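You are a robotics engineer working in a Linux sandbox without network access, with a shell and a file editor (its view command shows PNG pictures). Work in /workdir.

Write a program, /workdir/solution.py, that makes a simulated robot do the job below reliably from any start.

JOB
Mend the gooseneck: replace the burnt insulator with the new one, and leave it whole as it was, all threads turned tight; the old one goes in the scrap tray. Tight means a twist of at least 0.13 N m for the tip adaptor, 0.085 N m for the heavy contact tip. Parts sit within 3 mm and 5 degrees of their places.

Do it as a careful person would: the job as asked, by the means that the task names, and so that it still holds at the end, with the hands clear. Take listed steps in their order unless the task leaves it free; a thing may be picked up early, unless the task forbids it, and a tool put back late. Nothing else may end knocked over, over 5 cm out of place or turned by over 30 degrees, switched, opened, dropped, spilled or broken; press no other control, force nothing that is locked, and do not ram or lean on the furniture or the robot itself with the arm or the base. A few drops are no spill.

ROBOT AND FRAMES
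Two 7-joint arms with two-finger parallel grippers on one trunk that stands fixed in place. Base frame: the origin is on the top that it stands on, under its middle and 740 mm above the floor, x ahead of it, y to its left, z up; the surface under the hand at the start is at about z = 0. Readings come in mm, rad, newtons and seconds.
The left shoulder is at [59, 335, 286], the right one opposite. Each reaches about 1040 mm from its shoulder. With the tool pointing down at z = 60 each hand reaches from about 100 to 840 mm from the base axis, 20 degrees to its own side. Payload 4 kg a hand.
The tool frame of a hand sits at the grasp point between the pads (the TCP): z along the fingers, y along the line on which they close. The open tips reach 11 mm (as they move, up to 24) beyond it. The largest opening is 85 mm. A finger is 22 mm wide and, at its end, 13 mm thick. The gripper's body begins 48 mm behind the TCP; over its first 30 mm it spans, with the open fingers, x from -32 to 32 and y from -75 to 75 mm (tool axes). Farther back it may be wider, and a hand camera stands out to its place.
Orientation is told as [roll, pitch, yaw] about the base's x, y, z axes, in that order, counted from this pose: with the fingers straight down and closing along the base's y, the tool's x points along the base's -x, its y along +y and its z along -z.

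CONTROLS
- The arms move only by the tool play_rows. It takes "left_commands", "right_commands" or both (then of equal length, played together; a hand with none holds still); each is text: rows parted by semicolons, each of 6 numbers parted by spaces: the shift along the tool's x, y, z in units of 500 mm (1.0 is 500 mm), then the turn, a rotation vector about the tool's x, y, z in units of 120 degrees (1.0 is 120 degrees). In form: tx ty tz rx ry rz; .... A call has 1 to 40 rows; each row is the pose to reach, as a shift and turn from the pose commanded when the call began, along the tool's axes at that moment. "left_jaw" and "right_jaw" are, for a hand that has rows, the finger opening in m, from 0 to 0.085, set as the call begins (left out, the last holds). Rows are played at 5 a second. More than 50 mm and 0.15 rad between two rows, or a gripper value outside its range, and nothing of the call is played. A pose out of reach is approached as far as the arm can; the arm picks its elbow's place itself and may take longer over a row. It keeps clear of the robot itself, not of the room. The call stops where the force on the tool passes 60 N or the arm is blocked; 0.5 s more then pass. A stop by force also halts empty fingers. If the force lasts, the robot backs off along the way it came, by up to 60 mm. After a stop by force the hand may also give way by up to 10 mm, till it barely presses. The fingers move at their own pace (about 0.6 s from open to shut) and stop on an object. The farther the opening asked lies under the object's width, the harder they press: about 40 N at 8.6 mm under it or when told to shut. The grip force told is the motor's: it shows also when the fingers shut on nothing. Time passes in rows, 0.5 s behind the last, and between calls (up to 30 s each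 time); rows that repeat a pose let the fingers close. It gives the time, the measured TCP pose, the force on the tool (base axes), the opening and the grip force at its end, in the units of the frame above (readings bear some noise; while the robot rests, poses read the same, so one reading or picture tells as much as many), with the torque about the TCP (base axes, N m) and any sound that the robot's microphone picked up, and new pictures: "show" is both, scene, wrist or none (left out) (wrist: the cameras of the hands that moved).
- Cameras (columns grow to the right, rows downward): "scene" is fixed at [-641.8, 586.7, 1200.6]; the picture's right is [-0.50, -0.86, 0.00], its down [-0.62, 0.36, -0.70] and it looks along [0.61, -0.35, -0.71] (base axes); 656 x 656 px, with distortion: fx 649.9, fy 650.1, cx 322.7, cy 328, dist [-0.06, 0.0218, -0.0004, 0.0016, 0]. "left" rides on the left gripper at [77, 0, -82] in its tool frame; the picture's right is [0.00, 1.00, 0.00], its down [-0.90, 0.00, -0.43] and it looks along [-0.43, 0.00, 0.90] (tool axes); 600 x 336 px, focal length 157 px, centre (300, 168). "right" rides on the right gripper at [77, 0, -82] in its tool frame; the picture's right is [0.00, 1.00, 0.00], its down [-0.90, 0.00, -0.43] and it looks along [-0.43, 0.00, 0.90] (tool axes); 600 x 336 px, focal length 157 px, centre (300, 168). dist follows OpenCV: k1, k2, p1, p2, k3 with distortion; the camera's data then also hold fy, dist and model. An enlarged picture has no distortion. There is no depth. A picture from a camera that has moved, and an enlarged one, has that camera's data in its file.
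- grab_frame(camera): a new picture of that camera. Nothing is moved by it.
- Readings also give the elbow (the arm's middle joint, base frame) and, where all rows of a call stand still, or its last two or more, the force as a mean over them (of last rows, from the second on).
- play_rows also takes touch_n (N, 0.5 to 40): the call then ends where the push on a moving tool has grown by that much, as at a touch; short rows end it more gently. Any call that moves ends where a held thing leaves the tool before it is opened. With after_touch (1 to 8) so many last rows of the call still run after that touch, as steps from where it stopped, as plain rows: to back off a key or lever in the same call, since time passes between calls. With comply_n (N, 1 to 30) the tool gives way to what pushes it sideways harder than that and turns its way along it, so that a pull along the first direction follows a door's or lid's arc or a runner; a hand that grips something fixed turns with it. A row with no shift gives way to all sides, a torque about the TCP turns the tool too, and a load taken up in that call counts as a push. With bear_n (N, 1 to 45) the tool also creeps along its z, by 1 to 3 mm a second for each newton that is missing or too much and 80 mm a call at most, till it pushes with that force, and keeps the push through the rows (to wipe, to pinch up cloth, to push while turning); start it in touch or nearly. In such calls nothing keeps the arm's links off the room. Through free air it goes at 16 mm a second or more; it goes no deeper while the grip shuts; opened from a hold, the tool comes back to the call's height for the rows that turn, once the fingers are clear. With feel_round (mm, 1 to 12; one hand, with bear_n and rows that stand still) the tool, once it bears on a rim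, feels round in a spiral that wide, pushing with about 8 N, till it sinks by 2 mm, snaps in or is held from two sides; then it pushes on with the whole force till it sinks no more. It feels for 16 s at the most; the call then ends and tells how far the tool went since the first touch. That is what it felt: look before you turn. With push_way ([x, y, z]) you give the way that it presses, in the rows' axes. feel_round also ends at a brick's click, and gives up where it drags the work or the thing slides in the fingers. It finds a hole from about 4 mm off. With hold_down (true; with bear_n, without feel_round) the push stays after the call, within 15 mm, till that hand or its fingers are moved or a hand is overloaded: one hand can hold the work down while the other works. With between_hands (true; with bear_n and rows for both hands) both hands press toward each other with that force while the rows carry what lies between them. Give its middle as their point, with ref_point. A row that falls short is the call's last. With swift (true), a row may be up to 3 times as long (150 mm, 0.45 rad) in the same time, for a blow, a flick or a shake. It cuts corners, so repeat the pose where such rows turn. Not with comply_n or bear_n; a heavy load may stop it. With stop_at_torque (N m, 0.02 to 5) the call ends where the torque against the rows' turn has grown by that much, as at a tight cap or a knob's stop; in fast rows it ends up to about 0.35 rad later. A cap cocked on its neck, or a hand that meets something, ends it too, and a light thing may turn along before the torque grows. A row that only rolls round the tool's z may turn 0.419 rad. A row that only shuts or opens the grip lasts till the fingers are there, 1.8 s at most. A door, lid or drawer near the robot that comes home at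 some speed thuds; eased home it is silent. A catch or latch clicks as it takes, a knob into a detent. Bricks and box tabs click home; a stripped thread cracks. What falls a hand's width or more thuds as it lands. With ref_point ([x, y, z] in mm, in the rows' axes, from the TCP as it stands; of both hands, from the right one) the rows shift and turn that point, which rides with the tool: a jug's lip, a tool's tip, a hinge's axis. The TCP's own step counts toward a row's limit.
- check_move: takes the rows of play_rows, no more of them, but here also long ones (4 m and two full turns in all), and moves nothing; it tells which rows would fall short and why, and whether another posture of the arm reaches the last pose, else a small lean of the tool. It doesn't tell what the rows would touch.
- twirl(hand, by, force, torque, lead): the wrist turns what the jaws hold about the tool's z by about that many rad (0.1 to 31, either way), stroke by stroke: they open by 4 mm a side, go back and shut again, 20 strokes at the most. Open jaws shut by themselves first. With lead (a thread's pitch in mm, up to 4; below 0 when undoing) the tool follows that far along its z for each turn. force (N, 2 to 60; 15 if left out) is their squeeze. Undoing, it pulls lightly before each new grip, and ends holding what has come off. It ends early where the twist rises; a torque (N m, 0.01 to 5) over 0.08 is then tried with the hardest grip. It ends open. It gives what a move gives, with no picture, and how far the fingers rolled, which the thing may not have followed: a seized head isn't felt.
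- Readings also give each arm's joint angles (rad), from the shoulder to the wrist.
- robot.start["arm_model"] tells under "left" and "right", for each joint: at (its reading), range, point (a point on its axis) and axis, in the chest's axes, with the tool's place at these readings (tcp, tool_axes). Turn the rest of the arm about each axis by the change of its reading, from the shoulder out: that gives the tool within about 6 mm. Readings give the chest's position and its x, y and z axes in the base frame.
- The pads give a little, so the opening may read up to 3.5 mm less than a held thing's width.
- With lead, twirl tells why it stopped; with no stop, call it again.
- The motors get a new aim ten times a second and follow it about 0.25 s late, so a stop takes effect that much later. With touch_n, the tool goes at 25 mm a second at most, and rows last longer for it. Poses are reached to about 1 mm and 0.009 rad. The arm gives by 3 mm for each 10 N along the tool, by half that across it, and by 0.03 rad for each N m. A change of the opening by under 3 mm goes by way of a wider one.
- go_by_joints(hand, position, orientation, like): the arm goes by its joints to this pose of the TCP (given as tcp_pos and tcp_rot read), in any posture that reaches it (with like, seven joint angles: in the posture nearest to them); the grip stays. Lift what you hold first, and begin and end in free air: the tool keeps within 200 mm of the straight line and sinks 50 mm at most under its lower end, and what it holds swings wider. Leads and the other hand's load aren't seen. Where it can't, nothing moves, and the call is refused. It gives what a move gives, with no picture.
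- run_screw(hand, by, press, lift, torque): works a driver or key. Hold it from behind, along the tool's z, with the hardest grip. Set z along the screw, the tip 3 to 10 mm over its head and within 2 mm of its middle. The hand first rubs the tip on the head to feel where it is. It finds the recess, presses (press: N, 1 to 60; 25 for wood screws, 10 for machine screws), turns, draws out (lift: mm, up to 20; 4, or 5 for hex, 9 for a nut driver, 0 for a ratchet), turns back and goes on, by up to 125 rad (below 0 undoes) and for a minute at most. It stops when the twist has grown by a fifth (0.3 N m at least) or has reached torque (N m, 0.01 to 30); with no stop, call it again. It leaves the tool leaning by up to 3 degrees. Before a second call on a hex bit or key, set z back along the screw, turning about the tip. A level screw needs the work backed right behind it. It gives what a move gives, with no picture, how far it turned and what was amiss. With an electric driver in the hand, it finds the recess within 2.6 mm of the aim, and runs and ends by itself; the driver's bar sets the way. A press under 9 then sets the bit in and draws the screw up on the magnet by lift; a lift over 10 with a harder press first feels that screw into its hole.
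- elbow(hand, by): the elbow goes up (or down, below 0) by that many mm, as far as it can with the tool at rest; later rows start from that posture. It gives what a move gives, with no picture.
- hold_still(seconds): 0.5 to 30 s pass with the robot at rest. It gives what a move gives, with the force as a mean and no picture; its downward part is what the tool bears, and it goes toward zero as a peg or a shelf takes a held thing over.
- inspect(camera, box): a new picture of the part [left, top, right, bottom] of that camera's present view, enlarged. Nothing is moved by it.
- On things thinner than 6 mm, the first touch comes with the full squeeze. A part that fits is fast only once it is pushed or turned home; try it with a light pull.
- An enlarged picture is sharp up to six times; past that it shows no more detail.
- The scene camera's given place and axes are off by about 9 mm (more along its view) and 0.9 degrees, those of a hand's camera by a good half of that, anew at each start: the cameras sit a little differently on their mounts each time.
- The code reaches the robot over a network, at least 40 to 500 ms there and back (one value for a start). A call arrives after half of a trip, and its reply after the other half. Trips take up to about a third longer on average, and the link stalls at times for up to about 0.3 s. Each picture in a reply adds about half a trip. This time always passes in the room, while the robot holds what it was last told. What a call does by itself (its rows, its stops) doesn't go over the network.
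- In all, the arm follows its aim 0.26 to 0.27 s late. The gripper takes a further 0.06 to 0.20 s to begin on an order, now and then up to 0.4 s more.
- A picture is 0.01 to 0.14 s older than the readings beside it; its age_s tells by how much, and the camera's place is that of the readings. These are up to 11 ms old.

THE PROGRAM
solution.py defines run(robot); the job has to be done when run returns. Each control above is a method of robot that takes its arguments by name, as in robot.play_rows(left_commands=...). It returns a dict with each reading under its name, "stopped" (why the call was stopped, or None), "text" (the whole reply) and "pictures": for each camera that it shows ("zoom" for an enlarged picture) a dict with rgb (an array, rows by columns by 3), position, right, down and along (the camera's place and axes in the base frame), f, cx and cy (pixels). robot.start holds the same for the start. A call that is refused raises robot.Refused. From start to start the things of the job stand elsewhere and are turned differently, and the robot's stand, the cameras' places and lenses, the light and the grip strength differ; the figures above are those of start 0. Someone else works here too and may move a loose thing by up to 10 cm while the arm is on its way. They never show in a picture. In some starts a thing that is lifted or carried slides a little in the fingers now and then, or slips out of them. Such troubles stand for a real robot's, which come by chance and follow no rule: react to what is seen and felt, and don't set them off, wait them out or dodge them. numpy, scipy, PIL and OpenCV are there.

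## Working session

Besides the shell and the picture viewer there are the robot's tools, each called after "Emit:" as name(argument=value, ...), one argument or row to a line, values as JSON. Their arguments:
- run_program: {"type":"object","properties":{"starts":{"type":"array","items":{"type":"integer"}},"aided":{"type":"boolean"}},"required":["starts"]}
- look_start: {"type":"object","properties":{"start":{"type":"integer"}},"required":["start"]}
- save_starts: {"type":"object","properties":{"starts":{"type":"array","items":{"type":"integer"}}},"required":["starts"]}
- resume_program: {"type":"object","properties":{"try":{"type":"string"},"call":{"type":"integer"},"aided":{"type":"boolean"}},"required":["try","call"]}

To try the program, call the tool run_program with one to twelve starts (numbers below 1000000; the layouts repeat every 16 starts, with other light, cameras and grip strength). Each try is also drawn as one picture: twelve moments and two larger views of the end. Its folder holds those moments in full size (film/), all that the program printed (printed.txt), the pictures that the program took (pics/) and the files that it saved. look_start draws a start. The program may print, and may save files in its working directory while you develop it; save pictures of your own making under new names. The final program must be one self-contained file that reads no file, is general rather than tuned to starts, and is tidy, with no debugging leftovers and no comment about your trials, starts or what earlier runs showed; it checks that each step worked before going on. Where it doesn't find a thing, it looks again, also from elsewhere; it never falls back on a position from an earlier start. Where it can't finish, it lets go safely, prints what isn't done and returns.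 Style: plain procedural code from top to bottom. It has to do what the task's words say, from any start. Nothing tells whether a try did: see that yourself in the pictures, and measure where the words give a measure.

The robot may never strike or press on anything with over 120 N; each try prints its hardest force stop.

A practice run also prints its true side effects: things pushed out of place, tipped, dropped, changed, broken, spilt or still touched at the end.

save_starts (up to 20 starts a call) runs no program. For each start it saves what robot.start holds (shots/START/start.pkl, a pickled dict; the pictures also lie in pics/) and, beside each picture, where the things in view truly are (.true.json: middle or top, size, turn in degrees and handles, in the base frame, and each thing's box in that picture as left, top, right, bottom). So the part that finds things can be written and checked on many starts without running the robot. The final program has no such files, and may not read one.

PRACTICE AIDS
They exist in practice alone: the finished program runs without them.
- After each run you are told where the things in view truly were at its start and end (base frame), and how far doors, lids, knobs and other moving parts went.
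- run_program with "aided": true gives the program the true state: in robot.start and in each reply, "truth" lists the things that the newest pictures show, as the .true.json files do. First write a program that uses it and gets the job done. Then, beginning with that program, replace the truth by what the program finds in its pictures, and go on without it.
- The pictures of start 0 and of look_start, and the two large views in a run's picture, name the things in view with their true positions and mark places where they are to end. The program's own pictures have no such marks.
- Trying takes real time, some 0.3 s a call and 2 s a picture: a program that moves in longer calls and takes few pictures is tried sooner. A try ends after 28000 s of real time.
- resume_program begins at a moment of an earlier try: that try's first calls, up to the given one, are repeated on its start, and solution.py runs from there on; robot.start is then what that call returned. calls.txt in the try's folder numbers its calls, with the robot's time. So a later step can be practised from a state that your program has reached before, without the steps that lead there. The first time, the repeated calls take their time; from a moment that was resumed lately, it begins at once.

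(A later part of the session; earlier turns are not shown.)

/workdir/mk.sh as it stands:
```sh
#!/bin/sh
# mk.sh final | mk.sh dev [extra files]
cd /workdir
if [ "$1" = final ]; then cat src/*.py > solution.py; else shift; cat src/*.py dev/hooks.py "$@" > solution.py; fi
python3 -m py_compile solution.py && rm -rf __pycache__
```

```bash
cd /workdir; sed -n 331,800p src/4_job.py
```

```text
        if not on_neck(S.place[name]):  # it may stand or lie otherwise than it seemed
            del S.place[name]
        raise Setback('the fingers do not get round the %s' % name)


def grab(name, user):
    """Grips the part and lifts it. Gives the hand that has it."""
    hand, goal, inward = hover(name, user)
    place = S.place[name]
    by_ends = abs(axis_of(place) @ frame(goal)[:, 1]) > 0.7
    width = PARTS[name].width if stands(place) else length_of(name) if by_ends else 2 * radius_of(name)
    close_on(hand, name, goal, inward, width)
    if name == 'head' and on_neck(place):
        unscrew(hand)
        place = np.r_[place[:2], tool(hand)[0][2] - PARTS[name].grip, 0, 0]
    position, axes = tool(hand)
    centred = [1, by_ends, 1]  # the pads centre the part between them
    S.load[hand] = SimpleNamespace(name=name, foot=(place[:3] - position) @ axes * centred,
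                                   axis=unit(axis_of(place) @ frame(S.aim[hand]) * centred))
    del S.place[name]
    S.followed = []
    out = S.aim[hand] - inward
    lift = PARTS[name].draw if on_neck(place) else 35
    play(hand, rows_along(S.aim[hand], [out, out + 12 * Z], 4) + [out + lift * Z], 12)
    check_load(hand)
    return hand


def check_load(hand):
    if S.read[hand + '_grip_width'] < 8:
        raise Setback('the %s is no longer in the fingers' % lose(hand))


def upright_pitch(hand):
    """The hand's pitch at which the part in it stands upright; a right angle if there is none."""
    x, y, z = S.load[hand].axis
    return np.pi / 2 if abs(y) > 0.7 else np.arctan2(x, -z)


def holding_pose(hand, point, height, yaw, pitch):
    """The pose that brings the held part's axis, at that height over its foot, to the point."""
    load = S.load[hand]
    offset = frame([0, 0, 0, yaw, pitch]) @ (load.foot + height * load.axis)
    return pose_at(hand, point[:3] - offset, yaw, pitch)


def upright_poses(hand, place):
    return [holding_pose(hand, place, 0, bearing(hand, place) + roll, upright_pitch(hand)) for roll in ROLLS]


def held_place(hand, pose):
    load, axes = S.load[hand], frame(pose)
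    x, y, z = axes @ load.axis
    return np.r_[pose[:3] + axes @ load.foot, np.arctan2(y, x), np.arccos(np.clip(z, -1, 1))]


def release(hand, place):
    """Lets the part go at that place and rises. Tells whether it is then seen there."""
    name, S.load[hand] = S.load[hand].name, None
    if name == 'head':
        S.hex = S.aim[hand][3]
    set_jaw(hand, opening(name))
    note_place(name, place)
    play(hand, [S.aim[hand] + hover_height(name) * Z] * 2, 15)
    return confirm(hand, name)


def free_spots(hands, old_place):
    """Points on the bare bench that these hands can get at, the handiest first."""
    clear = cv2.distanceTransform(S.bare.astype(np.uint8), cv2.DIST_L2, 5) * CELL
    free = (clear > 28) & (apart(GRID, S.neck) > 110) & (apart(GRID, old_place) > 50)
    cost = apart(GRID, S.neck) - 2 * np.minimum(clear, 60)
    for hand in hands:
        free &= np.abs(apart(GRID, SHOULDER[hand]) - 475) < 190
    for name, place in S.place.items():
        distance = apart(GRID, point_on(place, length_of(name) / 2))
        free &= distance > 95
        cost += 3 * np.maximum(SPACING - distance, 0) * (not on_neck(place))
    if S.tray is not None:
        free &= ~within(GRID, S.tray, -100, 100, 85)
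    for column, distance in ((SHOULDER['left'], 220), (SHOULDER['right'], 220), (0 * UP, 170)):
        cost += 4 * np.maximum(distance - apart(GRID, column), 0)
    if len(hands) == 1 and S.tray is not None and apart(S.tray, SHOULDER[S.worker]) > 650:
        cost += 100 * (apart(GRID, S.tray) < 300)  # the way to the tray is kept for handing over
    spots = []
    while free.any() and len(spots) < 25:
        spots.append(np.r_[GRID[free][np.argmin(cost[free])], 0, 0, 0])
        free &= apart(GRID, spots[-1]) > 35
    return spots


def set_down(hand, user):
    """Puts the held part on a free spot for its user: upright if the grip allows, else lying
    so that it can be righted there."""
    name = S.load[hand].name
    upright = abs(upright_pitch(hand)) < 1.1
    for spot in free_spots({hand, user}, S.last_seen[name]):
        if upright:
            poses = upright_poses(hand, spot) if easy_to_grip(user, name, spot) else []
        else:
            pitch = upright_pitch(hand) - np.copysign(np.pi / 2, upright_pitch(hand))
            poses = [holding_pose(hand, spot[:3] + radius_of(name) * UP, PARTS[name].waist,
                                  bearing(hand, spot) + roll, pitch) for roll in ROLLS]
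            poses = [pose for pose in poses if easy_to_grip(user, name, held_place(hand, pose))]
        goal = go(hand, ranked(hand, poses, opening(name))[:6], 25 + SLIDE)
        if goal is not None:
            check_load(hand)
            if lower(hand, goal, 16, 2.5) < overlap(name):
                return release(hand, held_place(hand, goal))
            shift(hand, 40 * Z, 15)
            S.bare &= apart(GRID, spot) > 15
    raise Setback('there is no free spot for the %s' % name)


def take(name, user, righting=True):
    """Ends with the part in its user's fingers, if need be by way of a spot on the bench."""
    for _ in range(4):
        hand = grab(name, user)
        if hand == user and (not righting or abs(upright_pitch(hand)) < 0.05):
            return
        set_down(hand, user)
    raise Setback('the %s could not be gripped upright' % name)


# ---------------------------------------------------------------- the threads

def flats_yaw(sense, offset=0.0):
    """The first yaw, going through the wrist's range in that sense, at which the pads meet the
    head's flats, or lie by that offset to them."""
    start = S.window[sense < 0]
    return start + sense * ((sense * (S.hex + offset - start)) % HEX)


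def check_turn(hand, sense):
    """Where the last turn in that sense fell short, cuts the wrist's range and keeps its larger part."""
    if 'out of reach' in S.read['text']:
        low, high = S.aim[hand][3] + np.sort(sense * np.array([-0.15, 0.5]))
        S.window = max([S.window[0], low], [high, S.window[1]], key=lambda ends: ends[1] - ends[0])
        raise Setback('the wrist does not turn that far')


def stroke(hand, sense, **options):
    """Grips the tip anew and turns it by up to half a turn; sense 1 undoes.
    Tells whether the twist stopped it."""
    start = flats_yaw(sense)
    play(hand, [S.aim[hand], np.r_[S.aim[hand][:3], start, 0]], jaw=26)
    check_turn(hand, -sense)
    if abs(set_jaw(hand, 0) - PARTS['head'].width) > 2:
        raise Setback('the contact tip is not between the fingers')
    turn = np.clip(S.window[sense > 0] - start, -np.pi, np.pi)
    lowest = PARTS['head'].home + PARTS['head'].grip
    rise = np.clip(S.aim[hand][2] + LEAD * turn / TURN, lowest, lowest + THREAD) - S.aim[hand][2]
    stopped = shift(hand, turn * YAW + rise * Z, **options)
    S.hex = S.aim[hand][3]
    check_turn(hand, sense)
    return stopped


def unscrew(hand):
    """Turns the gripped head till a light pull lifts it."""
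    for _ in range(24):
        before = S.aim[hand]
        if not shift(hand, 5 * Z, 1.5, touch_n=4) and abs(S.read[hand + '_force'][2]) < 4:
            return
        play(hand, [before])
        stroke(hand, 1)
    raise Setback('the head does not come out')


def loosen_adaptor():
    """Breaks the adaptor loose, so that the tip stays tight in it as the head is unscrewed.
    The pads reach only its corners, as the diffuser above it is wider than its flats."""
    hand, goal, _ = hover('head', S.worker)
    for offset in (0, 0.3, -0.3):
        start = flats_yaw(1, HEX / 2 - 0.15 + offset)
        play(hand, [np.r_[S.aim[hand][:3], start, 0]])
        if lower(hand, np.r_[goal[:2], PARTS['head'].home + 36], 0, 4) > 3:
            raise Setback('the fingers met something beside the head')
        gripped = set_jaw(hand, 0) > 18.75
        if gripped:
            shift(hand, 0.26 * YAW)
            shift(hand, 0.26 * YAW)
            gripped = S.read[hand + '_grip_width'] > 18.75
        set_jaw(hand, opening('head'))
        if gripped:
            S.hex = S.aim[hand][3] - HEX / 2 + 0.15
            shift(hand, 70 * Z, 15)
            return
    raise Setback('the pads slip on the adaptor')


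def screw_in_head():
    hand, goal, _ = hover('head', S.worker)
    if lower(hand, goal, 0, 4) > 3:
        raise Setback('the fingers met something beside the head')
    for _ in range(24):
        if stroke(hand, -1, stop_at_torque=0.1) and tighten(hand):
            break
    else:
        raise Setback('the head does not get tight')
    set_jaw(hand, opening('head'))
    play(hand, [S.aim[hand] + 55 * Z] * 2, 15)
    if not confirm(hand, 'head') or abs(S.place['head'][2] - PARTS['head'].home) > 2.5:
        raise Setback('the head is not home')


def tighten(hand):
    """Turns on in small steps. Tells whether the twist got high enough. It is read right after
    each step, as the pads creep, and as a mean over three steps, as it is noisy."""
    twists = []
    while len(twists) < 24 and S.aim[hand][3] - 0.07 > S.window[0]:
        shift(hand, -0.07 * YAW)
        twists.append(S.read[hand + '_moment'][2])
        if S.read[hand + '_grip_width'] < 13:  # the pads still lie on the flats
            S.hex = S.aim[hand][3]
        check_turn(hand, -1)
        if sum(twists[-3:]) > 3 * TIGHT:
            return True
    return False


# ---------------------------------------------------------------- the steps of the job

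def take_off(name):
    if name in S.place and not on_neck(S.place[name]) and stands(S.place[name]):
        return
    take(name, S.worker)
    if not set_down(S.worker, S.worker):
        raise Setback('the %s is not where it was put' % name)


def in_tray(name):
    known = name in S.place and S.tray is not None
    return known and not on_neck(S.place[name]) and within(S.place[name], S.tray, -65, 65, 50)


def tray_poses(hand, height):
    """Poses that bring what is that far beyond the TCP to the middle of the tray."""
    return [pose_at(hand, np.r_[S.tray[:2], 14] - height * fingers(yaw, pitch), yaw, pitch)
            for yaw, pitch in lattice(bearing(hand, S.tray) + ROLLS, PITCHES)]


def look_for_tray(hand):
    """Notes the tray's site as seen from over it, or else from the bench around."""
    for station in with_neighbours(S.neck if S.tray is None else S.tray):
        for roll in (np.pi, 1.3, 5.0):
            if go(hand, overhead(hand, station, 290, roll)) is None:
                break
            site = find_tray([look(hand)])
            if site is not None:
                S.tray = site
                return
    raise Setback('the scrap tray is not in sight')


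def scrap_burnt_insulator():
    name = 'burnt insulator'
    if S.tray is None:
        look_for_tray(S.worker)
    if name not in S.place:
        search(name)
    fell, S.fallen = S.fallen == name, None  # after a fall it is taken up once more, to be set down
    if in_tray(name) and not fell:
        return
    target = S.place[name] if in_tray(name) else None
    hands = [hand for hand in S.carriers if ranked(hand, tray_poses(hand, 18), opening(name), target)]
    if not hands:
        S.tray = None
        raise Setback('the scrap tray is out of reach')
    hand = hands[0]
    take(name, hand, righting=False)
    for _ in range(3):
        goal = go(hand, ranked(hand, tray_poses(hand, 18), opening(name)), 90)
        if goal is None:
            S.carriers = other(hand), hand
            set_down(hand, other(hand))
            raise Setback('the %s hand does not get to the tray' % hand)
        if tray_is_there(look(hand)):
            break
        look_for_tray(hand)
    else:
        raise Setback('the scrap tray is not where it seems to be')
    check_load(hand)
    if lower(hand, goal, 8, 3) > 10:
        S.tray = None
        raise Setback('the hand met something over the tray')
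    if not release(hand, np.r_[held_place(hand, S.aim[hand])[:2], 4, 0, 0]):
        search(name)
    elif not tray_is_there(look(hand)):
        look_for_tray(hand)
    if not in_tray(name):
        raise Setback('the burnt insulator is not in the tray')


def push_home(hand, name, goal):
    """Lowers the held part onto its seat, feeling round where it catches. Tells whether it went on."""
    down = (-UP @ S.axes[hand]).tolist()
    if lower(hand, goal, 3, 2.5) > (3 if name == 'nozzle' else 1.5):
        play(hand, [S.aim[hand]] * 3, feel_round=4, bear_n=10, push_way=down)
    if name == 'nozzle':
        play(hand, [S.aim[hand]] * 14, bear_n=15, push_way=down)
        if S.read[hand + '_force'][2] < 10:
            return False
    return tool(hand)[0][2] - goal[2] < (2.5 if name == 'head' else overlap(name) - 2)


def put_on(name):
    """Sets the part on the gooseneck; the head as far as the start of its thread."""
    hand = S.worker
    seat = home_of(name) + (THREAD * Z if name == 'head' else 0)
    take(name, hand)
    goal = go(hand, ranked(hand, upright_poses(hand, seat), opening(name), seat), PARTS[name].draw)
    if goal is None:
        raise Setback('the hand does not get over the gooseneck')
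    check_load(hand)
    if not push_home(hand, name, goal):
        play(hand, [np.r_[goal[:2], S.aim[hand][2] + 12, goal[3:]]] * 2, 4)
        check_load(hand)
        if not push_home(hand, name, goal):
            raise Setback('the %s does not go on' % name)
    if not release(hand, seat) or S.place[name][2] - seat[2] > 2.5:
        raise Setback('the %s does not sit in its place' % name)


def back_off():
    """After a setback: sets down what is held and lifts the hand clear."""
    for hand in HANDS:
        if S.neck is None or S.resting[hand]:
            continue
        if S.load[hand]:
            check_load(hand)
            shift(hand, np.clip(290 - S.aim[hand][2], 0, PARTS[S.load[hand].name].draw) * Z, 12)
            set_down(hand, hand)
        else:
            set_jaw(hand, np.clip(S.read[hand + '_grip_width'], 46, 85))
            shift(hand, np.clip(260 - S.aim[hand][2], 0, 70) * Z, 15)


def persist(step, *arguments):
    """Tries a step several times. Tells whether it got done."""
    for attempt in range(7):
        try:
            if attempt:
                back_off()
            step(*arguments)
            return True
        except (Setback, S.robot.Refused) as setback:
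            print('Setback:', setback)
    return False


def clear_hands():
    """Lets go of what is held, on the bench below if nowhere else, and draws the arms back."""
    for hand in HANDS:
        if S.load[hand]:
            lower(hand, np.r_[S.aim[hand][:2], 25], 0, 2.5)
            release(hand, held_place(hand, S.aim[hand]))
        if S.neck is not None and not S.resting[hand]:
            rest(hand)


def begin(robot):
    S.robot, S.read = robot, dict(robot.start)
    S.aim, S.axes, S.wood, S.place, S.last_seen = {}, {}, {}, {}, {}
    S.neck = S.tray = S.leaflet = S.fallen = None
    S.views, S.followed, S.aligned = [], [], set()
    S.bare = np.zeros(GRID.shape[:2], bool)
    S.mount = {hand: np.zeros(6) for hand in HANDS}
    S.load = dict.fromkeys(HANDS)
    S.resting = dict.fromkeys(HANDS, False)
    S.first_view = {hand: (make_view(hand, robot.start['pictures'][hand]), tool(hand)) for hand in HANDS}
    for hand in HANDS:
        take_measured_aim(hand)
    S.arrival = dict(S.aim)


def run(robot):
    begin(robot)
    steps = [('find the gooseneck', find_the_gooseneck),
             ('measure the gooseneck', measure_the_gooseneck),
             ('take off the nozzle', take_off, 'nozzle'),
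             ('take off the spatter guard', take_off, 'guard'),
             ('loosen the tip adaptor', loosen_adaptor),
             ('unscrew the adaptor with diffuser and tip', take_off, 'head'),
             ('put the burnt insulator in the scrap tray', scrap_burnt_insulator),
             ('put on the new insulator', put_on, 'new insulator'),
             ('set in the adaptor with diffuser and tip', put_on, 'head'),
             ('turn the threads tight', screw_in_head),
             ('put on the spatter guard', put_on, 'guard'),
             ('push on the nozzle', put_on, 'nozzle')]
    while steps and persist(*steps[0][1:]):
        steps.pop(0)
    if steps:
        persist(back_off)
    persist(clear_hands)
    print('Not done: %s.' % '; '.join(step[0] for step in steps) if steps else 'The gooseneck is mended.')
```

```bash
cd /workdir; cat dev/drop.py; echo ------; cat dev/starts.py | head -30; echo ------; cat dev/rdrop.py; echo -----; cat dev/hooks.py; cat dev/lg dev/lc; ls runs | tail -30
```

```text
# ---- fault injection (practice only): opens the fingers in the middle of a carry
LAY = {}
import glob as _glob
_FAULTS = FAULTS
_begin = begin
def begin(robot):
    _begin(robot)
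    key = tuple(np.round(robot.start['left_tcp_pos'][:2], -1))
    best = min(STARTS, key=lambda k: np.linalg.norm(np.r_[robot.start['left_tcp_pos'], robot.start['right_tcp_pos']] - STARTS[k]))
    D.faults = list(_FAULTS.get(best, [])); D.carries = {}
    log('layout', best, D.faults)
_travel = travel
def travel(hand, goals, above=0, jaw=None):
    goal = _travel(hand, goals, above, jaw)
    load = S.load[hand]
    if load and goal is not None:
        kind = 'neck' if apart(goal, S.neck) < 30 else 'bench'
        if (load.name, kind) in D.faults:
            D.faults.remove((load.name, kind)); log('INJECT drop', load.name, kind)
            if kind == 'neck': shift(hand, 45 * np.r_[toward(S.neck[2] + 4.0), 0, 0], 20)
            else: shift(hand, 30 * Z, 20)
            load_, S.load[hand] = load, None
            play(hand, [S.aim[hand] + 0.25 * PITCH])
            set_jaw(hand, 45); set_jaw(hand, 0)
            S.load[hand] = load_
            raise Setback('the %s slipped out of the fingers' % lose(hand))
    return goal
_grab = grab
def grab(name, user):
    """'low': the part is laid on its side on a free spot, as a gentle stand-in for a drop"""
    hand = _grab(name, user)
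    if (name, 'low') in D.faults:
        D.faults.remove((name, 'low')); log('INJECT low', name)
        for spot in free_spots({hand}, S.last_seen[name])[2:]:
            poses = [holding_pose(hand, spot[:3] + (radius_of(name) + 22) * UP, length_of(name) / 2, bearing(hand, spot) + roll, 1.15) for roll in ROLLS]
            if _travel(hand, ranked(hand, poses, 40)[:4], 5) is not None: break
        load_, S.load[hand] = S.load[hand], None
        set_jaw(hand, 45); shift(hand, 60 * Z); set_jaw(hand, 0)
        S.load[hand] = load_
        raise Setback('the %s slipped out of the fingers' % lose(hand))
    return hand
------

STARTS = {0: [360.4, 515.7, 416.9, 375.2, 29.0, 461.8], 1: [368.9, -72.9, 359.9, 369.3, -559.5, 381.6], 2: [376.1, -7.3, 454.4, 375.0, -509.3, 380.0], 3: [309.8, 339.9, 439.5, 373.0, 48.9, 413.1], 4: [460.0, -3.8, 360.4, 355.6, -498.5, 423.5], 5: [458.7, -31.4, 406.6, 377.6, -500.5, 388.6], 6: [372.4, -52.7, 462.4, 365.8, -401.7, 456.6], 7: [453.0, -78.8, 360.1, 412.8, -472.0, 392.4], 8: [374.4, -36.6, 468.4, 307.1, -448.2, 467.1], 9: [459.9, -2.6, 360.2, 405.3, -478.2, 415.8], 10: [306.5, 448.6, 413.7, 369.3, 71.7, 386.1], 11: [369.8, -69.1, 388.7, 354.3, -521.9, 439.5], 12: [458.6, -32.4, 360.4, 265.0, -266.9, 467.8], 13: [372.6, -51.3, 359.8, 410.7, -560.1, 381.6], 14: [459.5, -25.5, 360.3, 294.5, -456.6, 429.0], 15: [342.3, 307.1, 409.4, 460.0, 8.6, 360.7]}
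------

# ---- random drops (practice only): opens the fingers somewhere along a carry; ends at the first dead end
import os as _os
_begin = begin
def begin(robot):
    _begin(robot)
    D.rng = np.random.default_rng(int(robot.start['pictures']['left']['rgb'].sum()) % 100000 + SEED); D.drops = 0; D.calm = 0; D.last = None
_play = play
def play(hand, way, step=40, jaw=None, **options):
    load = S.load[hand]
    if load and step == 40 and not options and len(way) > 3 and D.drops < MAXDROPS:
        D.calm -= 1
        if D.calm < 0 and load.name in DROPPABLE and D.rng.random() < RATE:
            rows = rows_along(S.aim[hand], way, step); k = int(D.rng.integers(1, len(rows) - 1))
            _play(hand, rows[:k]); S.load[hand] = None
            _play(hand, rows[k:k + 3], jaw=48); D.drops += 1; D.calm = 2
            log('INJECT', load.name, rows[k][:3].round()); D.last = load.name
            set_jaw(hand, 0); S.load[hand] = load
            raise Setback('the %s slipped out of the fingers' % lose(hand))
    return _play(hand, way, step, jaw, **options)
_back_off = back_off
def persist(step, *arguments):
    for attempt in range(9):
        try:
            if attempt: back_off()
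            step(*arguments); return True
        except (Setback, S.robot.Refused) as setback:
            print('Setback:', setback, tr(D.last) if D.last and 'slipped' not in str(setback) else '')
            if 'no hand can' in str(setback) or 'not to be seen' in str(setback):
                pickle.dump({k: v for k, v in vars(S).items() if k not in ('robot', 'read', 'views', 'first_view')}, open('state.pkl', 'wb'))
                raise SystemExit
    raise SystemExit
-----

# ================= dev hooks
import pickle, traceback, time as _time
np.set_printoptions(precision=2, suppress=True, linewidth=220)
D = SimpleNamespace(f=None, pics=[], truth={}, n=0, depth=0, stage='')
def log(*a):
    if D.f is None: D.f = open('log.txt', 'w')
    print('%6.1f #%d' % (S.read['time_s'], D.n), ' ' * D.depth, *a, file=D.f, flush=True)
TN = {'nozzle': 'push-on nozzle', 'guard': 'spatter guard', 'head': 'heavy contact tip', 'burnt insulator': 'burnt insulator', 'new insulator': 'insulator'}
def tr(name):
    t = D.truth.get(TN.get(name, name))
    return 'T(%s tilt %s yaw %s @%d)' % (t['centre'], t['tilt'], t['yaw'], t['n']) if t and 'centre' in t else 'T(-)'
_call = call
def call(name, **a):
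    r = _call(name, **a); D.n += 1
    if 'pictures' in r and r['pictures']:
        for t in r.get('truth') or []: D.truth[t['name']] = dict(t, n=D.n)
        for k, p in r['pictures'].items():
            if k == 'scene': continue
            q = {x: y for x, y in p.items() if x != 'rgb'}; h = a.get('camera', k)
            q.update(jpg=cv2.imencode('.png', p['rgb'])[1], hand=h, truth=r.get('truth'), n=D.n, stage=D.stage, mount=S.mount[h].copy(), wood=S.wood.get(h), aim=S.aim[h].copy(), place=dict(S.place), load=S.load[h] and vars(S.load[h]), neck=S.neck, tray=S.tray)
            D.pics.append(q)
    if name in ('play_rows', 'go_by_joints', 'elbow'):
        h = a.get('hand') or ('left' if 'left_commands' in a else 'right')
        notes = [l[:140] for l in r['text'].split('\n') if not l.startswith(('time', 'left_', 'right_', 'chest', 'stops so far', 'hardest press')) and 'allow' not in l]
        notes = ['TOUCH' if 'as much as was asked' in l else l for l in notes]
        log('.', h[0], np.array(r[h + '_tcp_pos']), np.array(r[h + '_tcp_rot']), 'F', r[h + '_force'], 'Mz', r[h + '_moment'][2], 'w', r[h + '_grip_width'], 'e%d' % _swivel(h), 'J' + ','.join('%.1f' % q for q in r[h + '_joint angles']), {k: v for k, v in a.items() if 'commands' not in k and k not in ('like', 'push_way', 'position', 'orientation')} or '', notes or '')
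        if 'left the tool' in (r['stopped'] or ''): log('TROUBLE drop')
    if name == 'check_move' and 'every row' not in r['text']: log('. check', r['text'][:200].replace('\n', ' '))
    return r
def _swivel(hand):
    position, axes = tool(hand)
    line = unit(position - 309 * axes[:, 2] - SHOULDER[hand])
    return (np.array(S.read[hand + '_elbow']) - SHOULDER[hand]) @ unit(np.cross(line, UP))
def wrap(fname, after=None):
    f = globals()[fname]
    def g(*a, **k):
        short = [x if isinstance(x, (str, int, float, bool)) else x if isinstance(x, np.ndarray) and x.size < 7 else '[%d]' % len(x) if isinstance(x, list) else '_' for x in a]
        if after is None: log('>', fname, *short); D.stage = fname + ' ' + ' '.join(x for x in short if isinstance(x, str))
        D.depth += 1
        try: r = f(*a, **k)
        except Setback as e:
            if not getattr(e, 'told', 0): log('SETBACK', e); e.told = 1
            raise
        finally: D.depth -= 1
        if after: log('=', fname, *short, '->', after(r, *a))
        return r
    globals()[fname] = g
for n in 'find_the_gooseneck measure_the_gooseneck take_off loosen_adaptor scrap_burnt_insulator put_on screw_in_head back_off clear_hands search align_camera grab set_down release rest unscrew look_for_tray'.split(): wrap(n)
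def _mid(name, p): return point_on(p, length_of(name) / 2 if name != 'head' else 52.5)
wrap('refine', lambda r, v, name, *a: '%.2f mid %s %s %s' % (r[1], _mid(name, r[0]), r[0][3:], tr(name)))
wrap('go', lambda r, *a: r)
wrap('lower', lambda r, *a: '%.1f' % r)
wrap('tighten', lambda r, *a: r)
wrap('calibrate', lambda r, *a: (r, S.mount[a[0][0].hand] * [1, 1, 1, 1e3, 1e3, 1e3]))
wrap('wrist_limit', lambda r, h, *a: np.degrees(r - bearing(h, S.neck)).round())
for n, t in (('find_tray', 'scrap tray'), ('find_gooseneck', 'push-on nozzle'), ('find_leaflet', 'leaflet')): wrap(n, lambda r, *a, t=t: '%s %s' % (r, tr(t)))
_run = run
def run(robot):
    try: _run(robot)
    except SystemExit: pass
    except Exception: print(traceback.format_exc()[-900:]); log(traceback.format_exc())
    finally:
        pickle.dump(D.pics, open('pics.pkl', 'wb')); np.save('bare.npy', S.bare)
_refine = refine
def refine(view, name, *a):
    r = _refine(view, name, *a)
    for q in D.pics[::-1]:
        if np.allclose(q['position'], view.position) and q['f'] == view.f: q.setdefault('fits', []).append((name, r[0], r[1])); break
    return r
#!/bin/sh
# lg RUN [grep-pattern-for-start] : steps only
grep -vE "^ *[0-9.]+ #[0-9]+ +\. " /workdir/runs/$1/log.txt | cut -c1-${2:-170}
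#!/bin/sh
# lc RUN startpattern nlines : with moves and checks
awk "/$2/{p=1} p" /workdir/runs/$1/log.txt | sed -E 's/would fall short: row [0-9, ]+\(/(/; s/\(1 is at the shoulder\)//; s/ +/ /g' | head -n $3 | cut -c1-${4:-170}
039_start0
039_start1
039_start10
039_start13
039_start5
039_start9
040_start100
040_start101
040_start102
040_start103
040_start104
040_start105
040_start106
040_start107
040_start108
040_start109
040_start110
040_start111
041_start0
041_start1
041_start10
041_start11
041_start12
041_start14
041_start15
041_start2
041_start3
041_start4
041_start6
041_start8
```

```bash
cd /workdir; cp -r src src_042; cat > /tmp/f.py <<'E'
FAULTS = {0: [('new insulator','neck')], 1: [('guard','neck')], 2: [('new insulator','neck')], 3: [('guard','neck')], 4: [('new insulator','neck'), ('guard','neck')], 8: [('new insulator','neck'), ('guard','neck')], 10: [('new insulator','neck')], 12: [('guard','neck')], 15: [('new insulator','neck'), ('guard','neck')], 5: [('guard','neck')]}
E
./mk.sh dev dev/starts.py /tmp/f.py dev/drop.py; wc -l solution.py
```

```text
1617 solution.py
```

Emit:
run_program(
  starts=[0,1,2,3,4,5,8,10,12,15],
  aided=true,
)

```text
start 0: the program ran to its end; ended at 1292 s after 1618 calls; force stops 0; side effects: tr insulator on the floor; picture: runs/042_start0/film.png
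truly, at the start (base frame, mm): insulator middle [153.0, 58.0, 8.0], turned -95.0 degrees; push-on nozzle middle [42.0, 155.0, 165.0], turned -90.0 degrees; scrap top [82.0, -179.0, 4.0], turned -124.0 degrees; leaflet middle [272.0, 398.0, 133.0], turned -78.0 degrees
truly, at the end (base frame, mm): insulator middle [-334.0, -108.0, -729.0], turned -88.0 degrees; gas diffuser middle [185.0, -68.0, 32.0], turned -56.0 degrees; spatter guard middle [276.0, 86.0, 7.0], turned -140.0 degrees; tip adaptor middle [185.0, -68.0, 20.0], turned -56.0 degrees; heavy contact tip middle [185.0, -68.0, 52.0], turned -55.0 degrees; push-on nozzle middle [-75.0, 155.0, 40.0], turned -136.0 degrees; burnt insulator middle [83.0, -184.0, 12.0], turned -143.0 degrees; scrap top [82.0, -179.0, 4.0], turned -124.0 degrees; inlet guide middle [-48.0, -125.0, 20.0], turned -92.0 degrees; scrap tray middle [82.0, -179.0, 13.0], turned -124.0 degrees
Setback: the new insulator slipped out of the fingers
Setback: the new insulator is not to be seen
Setback: the new insulator is not to be seen
Setback: the new insulator is not to be seen
Setback: the new insulator is not to be seen
Setback: the new insulator is not to be seen
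Setback: the new insulator is not to be seen
Not done: put on the new insulator; set in the adaptor with diffuser and tip; turn the threads tight; put on the spatter guard; push on the nozzle.

start 1: the program ran to its end; ended at 1670 s after 1538 calls; force stops 0; side effects: tr guard on the floor; picture: runs/042_start1/film.png
truly, at the start (base frame, mm): insulator middle [190.0, -135.0, 8.0], turned 34.0 degrees; push-on nozzle middle [108.0, -205.0, 165.0], turned 90.0 degrees; scrap top [72.0, 135.0, 4.0], turned 103.0 degrees; inlet guide middle [198.0, 75.0, 20.0], turned 88.0 degrees
truly, at the end (base frame, mm): insulator middle [108.0, -205.0, 133.0], turned 42.0 degrees; gas diffuser middle [108.0, -205.0, 162.0], turned 82.0 degrees; tip adaptor middle [108.0, -205.0, 150.0], turned 82.0 degrees; heavy contact tip middle [108.0, -205.0, 182.0], turned 61.0 degrees; push-on nozzle middle [261.0, -245.0, 40.0], turned 84.0 degrees; burnt insulator middle [74.0, 140.0, 12.0], turned 28.0 degrees; scrap top [72.0, 135.0, 4.0], turned 103.0 degrees; scrap tray middle [72.0, 135.0, 13.0], turned 103.0 degrees; inlet guide middle [198.0, 75.0, 20.0], turned 88.0 degrees
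Setback: the guard slipped out of the fingers
Setback: the guard is not to be seen
Setback: the guard is not to be seen
Setback: the guard is not to be seen
Setback: the guard is not to be seen
Setback: the guard is not to be seen
Setback: the guard is not to be seen
Not done: put on the spatter guard; push on the nozzle.

start 2: the program ran to its end; ended at 1240 s after 1366 calls; force stops 0; side effects: tr insulator on the floor; picture: runs/042_start2/film.png
truly, at the start (base frame, mm): insulator middle [258.0, -177.0, 8.0], turned -85.0 degrees; push-on nozzle middle [158.0, -155.0, 165.0], turned 90.0 degrees
truly, at the end (base frame, mm): gas diffuser middle [285.0, -297.0, 32.0], turned 109.0 degrees; spatter guard middle [164.0, 38.0, 7.0], turned 99.0 degrees; tip adaptor middle [285.0, -297.0, 20.0], turned 109.0 degrees; heavy contact tip middle [285.0, -297.0, 52.0], turned 111.0 degrees; push-on nozzle middle [260.0, -49.0, 40.0], turned 89.0 degrees; burnt insulator middle [45.0, 175.0, 12.0], turned 32.0 degrees; scrap top [47.0, 164.0, 4.0], turned 75.0 degrees; scrap tray middle [47.0, 164.0, 13.0], turned 75.0 degrees; inlet guide middle [248.0, 125.0, 20.0], turned 88.0 degrees
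Setback: the new insulator slipped out of the fingers
Setback: the new insulator is not to be seen
Setback: the new insulator is not to be seen
Setback: the new insulator is not to be seen
Setback: the new insulator is not to be seen
Setback: the new insulator is not to be seen
Setback: the new insulator is not to be seen
Not done: put on the new insulator; set in the adaptor with diffuser and tip; turn the threads tight; put on the spatter guard; push on the nozzle.

start 3: the program ran to its end; ended at 1788 s after 1113 calls; force stops 0; side effects: tr guard on the floor; picture: runs/042_start3/film.png
truly, at the start (base frame, mm): insulator middle [286.0, 198.0, 8.0], turned 152.0 degrees; heavy contact tip middle [210.0, 292.0, 182.0], turned -135.0 degrees; push-on nozzle middle [210.0, 292.0, 165.0], turned -135.0 degrees; scrap top [173.0, 74.0, 4.0], turned -122.0 degrees; grooved drive roll middle [274.0, 2.0, 10.0], turned -141.0 degrees; leaflet middle [565.0, 223.0, 133.0], turned -150.0 degrees
truly, at the end (base frame, mm): insulator middle [210.0, 292.0, 133.0], turned 91.0 degrees; gas diffuser middle [210.0, 292.0, 162.0], turned -118.0 degrees; tip adaptor middle [210.0, 292.0, 150.0], turned -118.0 degrees; heavy contact tip middle [210.0, 292.0, 182.0], turned -139.0 degrees; push-on nozzle middle [285.0, 72.0, 40.0], turned -171.0 degrees; burnt insulator middle [172.0, 73.0, 12.0], turned -117.0 degrees; scrap top [173.0, 74.0, 4.0], turned -122.0 degrees
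Setback: the guard slipped out of the fingers
Setback: the guard is not to be seen
Setback: the guard is not to be seen
Setback: the guard is not to be seen
Setback: the guard is not to be seen
Setback: the guard is not to be seen
Setback: the guard is not to be seen
Not done: put on the spatter guard; push on the nozzle.

start 4: the program ran to its end; ended at 630 s after 410 calls; force stops 0; side effects: none; picture: runs/042_start4/film.png
truly, at the start (base frame, mm): insulator middle [203.0, -194.0, 8.0], turned 160.0 degrees; heavy contact tip middle [203.0, -285.0, 182.0], turned -45.0 degrees; push-on nozzle middle [203.0, -285.0, 165.0], turned -45.0 degrees; scrap top [442.0, -482.0, 4.0], turned -56.0 degrees; leaflet middle [319.0, -28.0, 133.0], turned -41.0 degrees; inlet guide middle [337.0, -547.0, 20.0], turned -47.0 degrees; grooved drive roll middle [493.0, -221.0, 10.0], turned -51.0 degrees; scrap tray middle [442.0, -482.0, 13.0], turned -56.0 degrees
truly, at the end (base frame, mm): insulator middle [192.0, -57.0, 8.0], turned 114.0 degrees; gas diffuser middle [-74.0, -155.0, 32.0], turned -66.0 degrees; spatter guard middle [153.0, -75.0, 7.0], turned 153.0 degrees; heavy contact tip middle [-74.0, -155.0, 52.0], turned -65.0 degrees; push-on nozzle middle [322.0, -262.0, 40.0], turned -54.0 degrees; burnt insulator middle [442.0, -488.0, 12.0], turned 7.0 degrees; scrap top [442.0, -482.0, 4.0], turned -56.0 degrees; leaflet middle [325.0, -25.0, 133.0], turned -41.0 degrees
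Setback: the new insulator slipped out of the fingers
Setback: there is no free spot for the new insulator
Setback: there is no free spot for the new insulator
Setback: there is no free spot for the new insulator
Setback: there is no free spot for the new insulator
Setback: there is no free spot for the new insulator
Setback: there is no free spot for the new insulator
Setback: there is no free spot for the new insulator
Setback: there is no free spot for the new insulator
Setback: there is no free spot for the new insulator
Setback: there is no free spot for the new insulator
Setback: there is no free spot for the new insulator
Setback: there is no free spot for the new insulator
Setback: there is no free spot for the new insulator
Not done: put on the new insulator; set in the adaptor with diffuser and tip; turn the threads tight; put on the spatter guard; push on the nozzle.

start 5: the program ran to its end; ended at 835 s after 546 calls; force stops 0; side effects: none; picture: runs/042_start5/film.png
truly, at the start (base frame, mm): insulator middle [306.0, -204.0, 8.0], turned -3.0 degrees; heavy contact tip middle [203.0, -285.0, 182.0], turned -45.0 degrees; push-on nozzle middle [203.0, -285.0, 165.0], turned -45.0 degrees; scrap top [518.0, -395.0, 4.0], turned -16.0 degrees; leaflet middle [371.0, 20.0, 133.0], turned -40.0 degrees; inlet guide middle [337.0, -547.0, 20.0], turned -47.0 degrees; scrap tray middle [518.0, -395.0, 13.0], turned -16.0 degrees; grooved drive roll middle [493.0, -221.0, 10.0], turned -51.0 degrees
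truly, at the end (base frame, mm): insulator middle [203.0, -285.0, 133.0], turned -56.0 degrees; gas diffuser middle [203.0, -285.0, 162.0], turned -90.0 degrees; spatter guard middle [202.0, -285.0, 178.0], turned -82.0 degrees; heavy contact tip middle [203.0, -285.0, 182.0], turned -113.0 degrees; push-on nozzle middle [203.0, -285.0, 165.0], turned -47.0 degrees; burnt insulator middle [520.0, -398.0, 12.0], turned 27.0 degrees; scrap top [518.0, -395.0, 4.0], turned -16.0 degrees; leaflet middle [371.0, 20.0, 133.0], turned -40.0 degrees
Setback: the guard slipped out of the fingers
Setback: the guard could not be gripped upright
Setback: the guard could not be gripped upright
The gooseneck is mended.

start 8: the program ran to its end; ended at 1667 s after 1586 calls; force stops 0; side effects: tr guard on the floor; picture: runs/042_start8/film.png
truly, at the start (base frame, mm): insulator middle [17.0, -106.0, 8.0], turned 128.0 degrees; heavy contact tip middle [108.0, -205.0, 182.0], turned 90.0 degrees; push-on nozzle middle [108.0, -205.0, 165.0], turned 90.0 degrees; scrap top [106.0, 129.0, 4.0], turned 88.0 degrees
truly, at the end (base frame, mm): insulator middle [108.0, -205.0, 133.0], turned 111.0 degrees; gas diffuser middle [108.0, -205.0, 162.0], turned 122.0 degrees; tip adaptor middle [108.0, -205.0, 150.0], turned 122.0 degrees; heavy contact tip middle [108.0, -205.0, 182.0], turned 102.0 degrees; push-on nozzle middle [211.0, -159.0, 40.0], turned 82.0 degrees; burnt insulator middle [98.0, 131.0, 12.0], turned 39.0 degrees; scrap top [106.0, 129.0, 4.0], turned 88.0 degrees; scrap tray middle [106.0, 129.0, 13.0], turned 88.0 degrees; inlet guide middle [198.0, 75.0, 20.0], turned 88.0 degrees
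Setback: the new insulator slipped out of the fingers
Setback: the guard slipped out of the fingers
Setback: the guard is not to be seen
Setback: the guard is not to be seen
Setback: the guard is not to be seen
Setback: the guard is not to be seen
Setback: the guard is not to be seen
Setback: the guard is not to be seen
Not done: put on the spatter guard; push on the nozzle.

start 10: the program ran to its end; ended at 1200 s after 1046 calls; force stops 0; side effects: tr insulator on the floor; picture: runs/042_start10/film.png
truly, at the start (base frame, mm): insulator middle [31.0, 159.0, 8.0], turned -153.0 degrees; heavy contact tip middle [210.0, 292.0, 182.0], turned -135.0 degrees; push-on nozzle middle [210.0, 292.0, 165.0], turned -135.0 degrees; scrap top [142.0, 45.0, 4.0], turned -135.0 degrees; leaflet middle [555.0, 228.0, 133.0], turned -142.0 degrees; grooved drive roll middle [274.0, 2.0, 10.0], turned -141.0 degrees; scrap tray middle [142.0, 45.0, 13.0], turned -135.0 degrees
truly, at the end (base frame, mm): gas diffuser middle [264.0, 69.0, 32.0], turned -118.0 degrees; spatter guard middle [210.0, 154.0, 7.0], turned -139.0 degrees; tip adaptor middle [264.0, 69.0, 20.0], turned -118.0 degrees; heavy contact tip middle [264.0, 69.0, 52.0], turned -116.0 degrees; push-on nozzle middle [311.0, 242.0, 40.0], turned -105.0 degrees; burnt insulator middle [138.0, 41.0, 12.0], turned -133.0 degrees; scrap top [142.0, 45.0, 4.0], turned -135.0 degrees
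Setback: the new insulator slipped out of the fingers
Setback: the new insulator is not to be seen
Setback: the new insulator is not to be seen
Setback: the new insulator is not to be seen
Setback: the new insulator is not to be seen
Setback: the new insulator is not to be seen
Setback: the new insulator is not to be seen
Not done: put on the new insulator; set in the adaptor with diffuser and tip; turn the threads tight; put on the spatter guard; push on the nozzle.

start 12: the program ran to its end; ended at 1320 s after 1462 calls; force stops 0; side effects: tr guard on the floor; picture: runs/042_start12/film.png
truly, at the start (base frame, mm): insulator middle [308.0, -80.0, 8.0], turned 30.0 degrees; heavy contact tip middle [158.0, -155.0, 182.0], turned 90.0 degrees; push-on nozzle middle [158.0, -155.0, 165.0], turned 90.0 degrees; scrap top [51.0, 172.0, 4.0], turned 110.0 degrees; inlet guide middle [248.0, 125.0, 20.0], turned 88.0 degrees
truly, at the end (base frame, mm): insulator middle [158.0, -156.0, 133.0], turned 29.0 degrees; gas diffuser middle [158.0, -155.0, 162.0], turned 108.0 degrees; tip adaptor middle [158.0, -155.0, 150.0], turned 108.0 degrees; heavy contact tip middle [158.0, -155.0, 182.0], turned 87.0 degrees; push-on nozzle middle [255.0, -206.0, 40.0], turned 99.0 degrees; burnt insulator middle [45.0, 175.0, 12.0], turned 13.0 degrees; scrap top [51.0, 172.0, 4.0], turned 110.0 degrees; scrap tray middle [51.0, 172.0, 13.0], turned 110.0 degrees; inlet guide middle [248.0, 125.0, 20.0], turned 88.0 degrees
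Setback: the guard slipped out of the fingers
Setback: the guard slipped out of the fingers
Setback: the guard is not to be seen
Setback: the guard is not to be seen
Setback: the guard is not to be seen
Setback: the guard is not to be seen
Setback: the guard is not to be seen
Setback: the guard is not to be seen
Not done: put on the spatter guard; push on the nozzle.

start 15: the program ran to its end; ended at 1218 s after 1266 calls; force stops 0; side effects: tr insulator on the floor; picture: runs/042_start15/film.png
truly, at the start (base frame, mm): insulator middle [195.0, 49.0, 8.0], turned 13.0 degrees; push-on nozzle middle [92.0, 105.0, 165.0], turned -90.0 degrees; scrap top [100.0, -129.0, 4.0], turned 97.0 degrees; leaflet middle [290.0, 414.0, 133.0], turned -90.0 degrees; grooved drive roll middle [342.0, -55.0, 10.0], turned -96.0 degrees
truly, at the end (base frame, mm): insulator middle [-1034.0, 16.0, -732.0], turned -103.0 degrees; gas diffuser middle [-71.0, 155.0, 32.0], turned -56.0 degrees; spatter guard middle [311.0, 114.0, 7.0], turned -95.0 degrees; tip adaptor middle [-71.0, 155.0, 20.0], turned -56.0 degrees; heavy contact tip middle [-71.0, 155.0, 52.0], turned -55.0 degrees; push-on nozzle middle [206.0, -79.0, 40.0], turned -96.0 degrees; burnt insulator middle [96.0, -129.0, 12.0], turned -16.0 degrees; scrap top [100.0, -129.0, 4.0], turned 97.0 degrees; inlet guide middle [2.0, -175.0, 20.0], turned -92.0 degrees; scrap tray middle [100.0, -129.0, 13.0], turned 97.0 degrees
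Setback: the new insulator slipped out of the fingers
Setback: the new insulator is not to be seen
Setback: the new insulator is not to be seen
Setback: the new insulator is not to be seen
Setback: the new insulator is not to be seen
Setback: the new insulator is not to be seen
Setback: the new insulator is not to be seen
Not done: put on the new insulator; set in the adaptor with diffuser and tip; turn the threads tight; put on the spatter guard; push on the nozzle.
```

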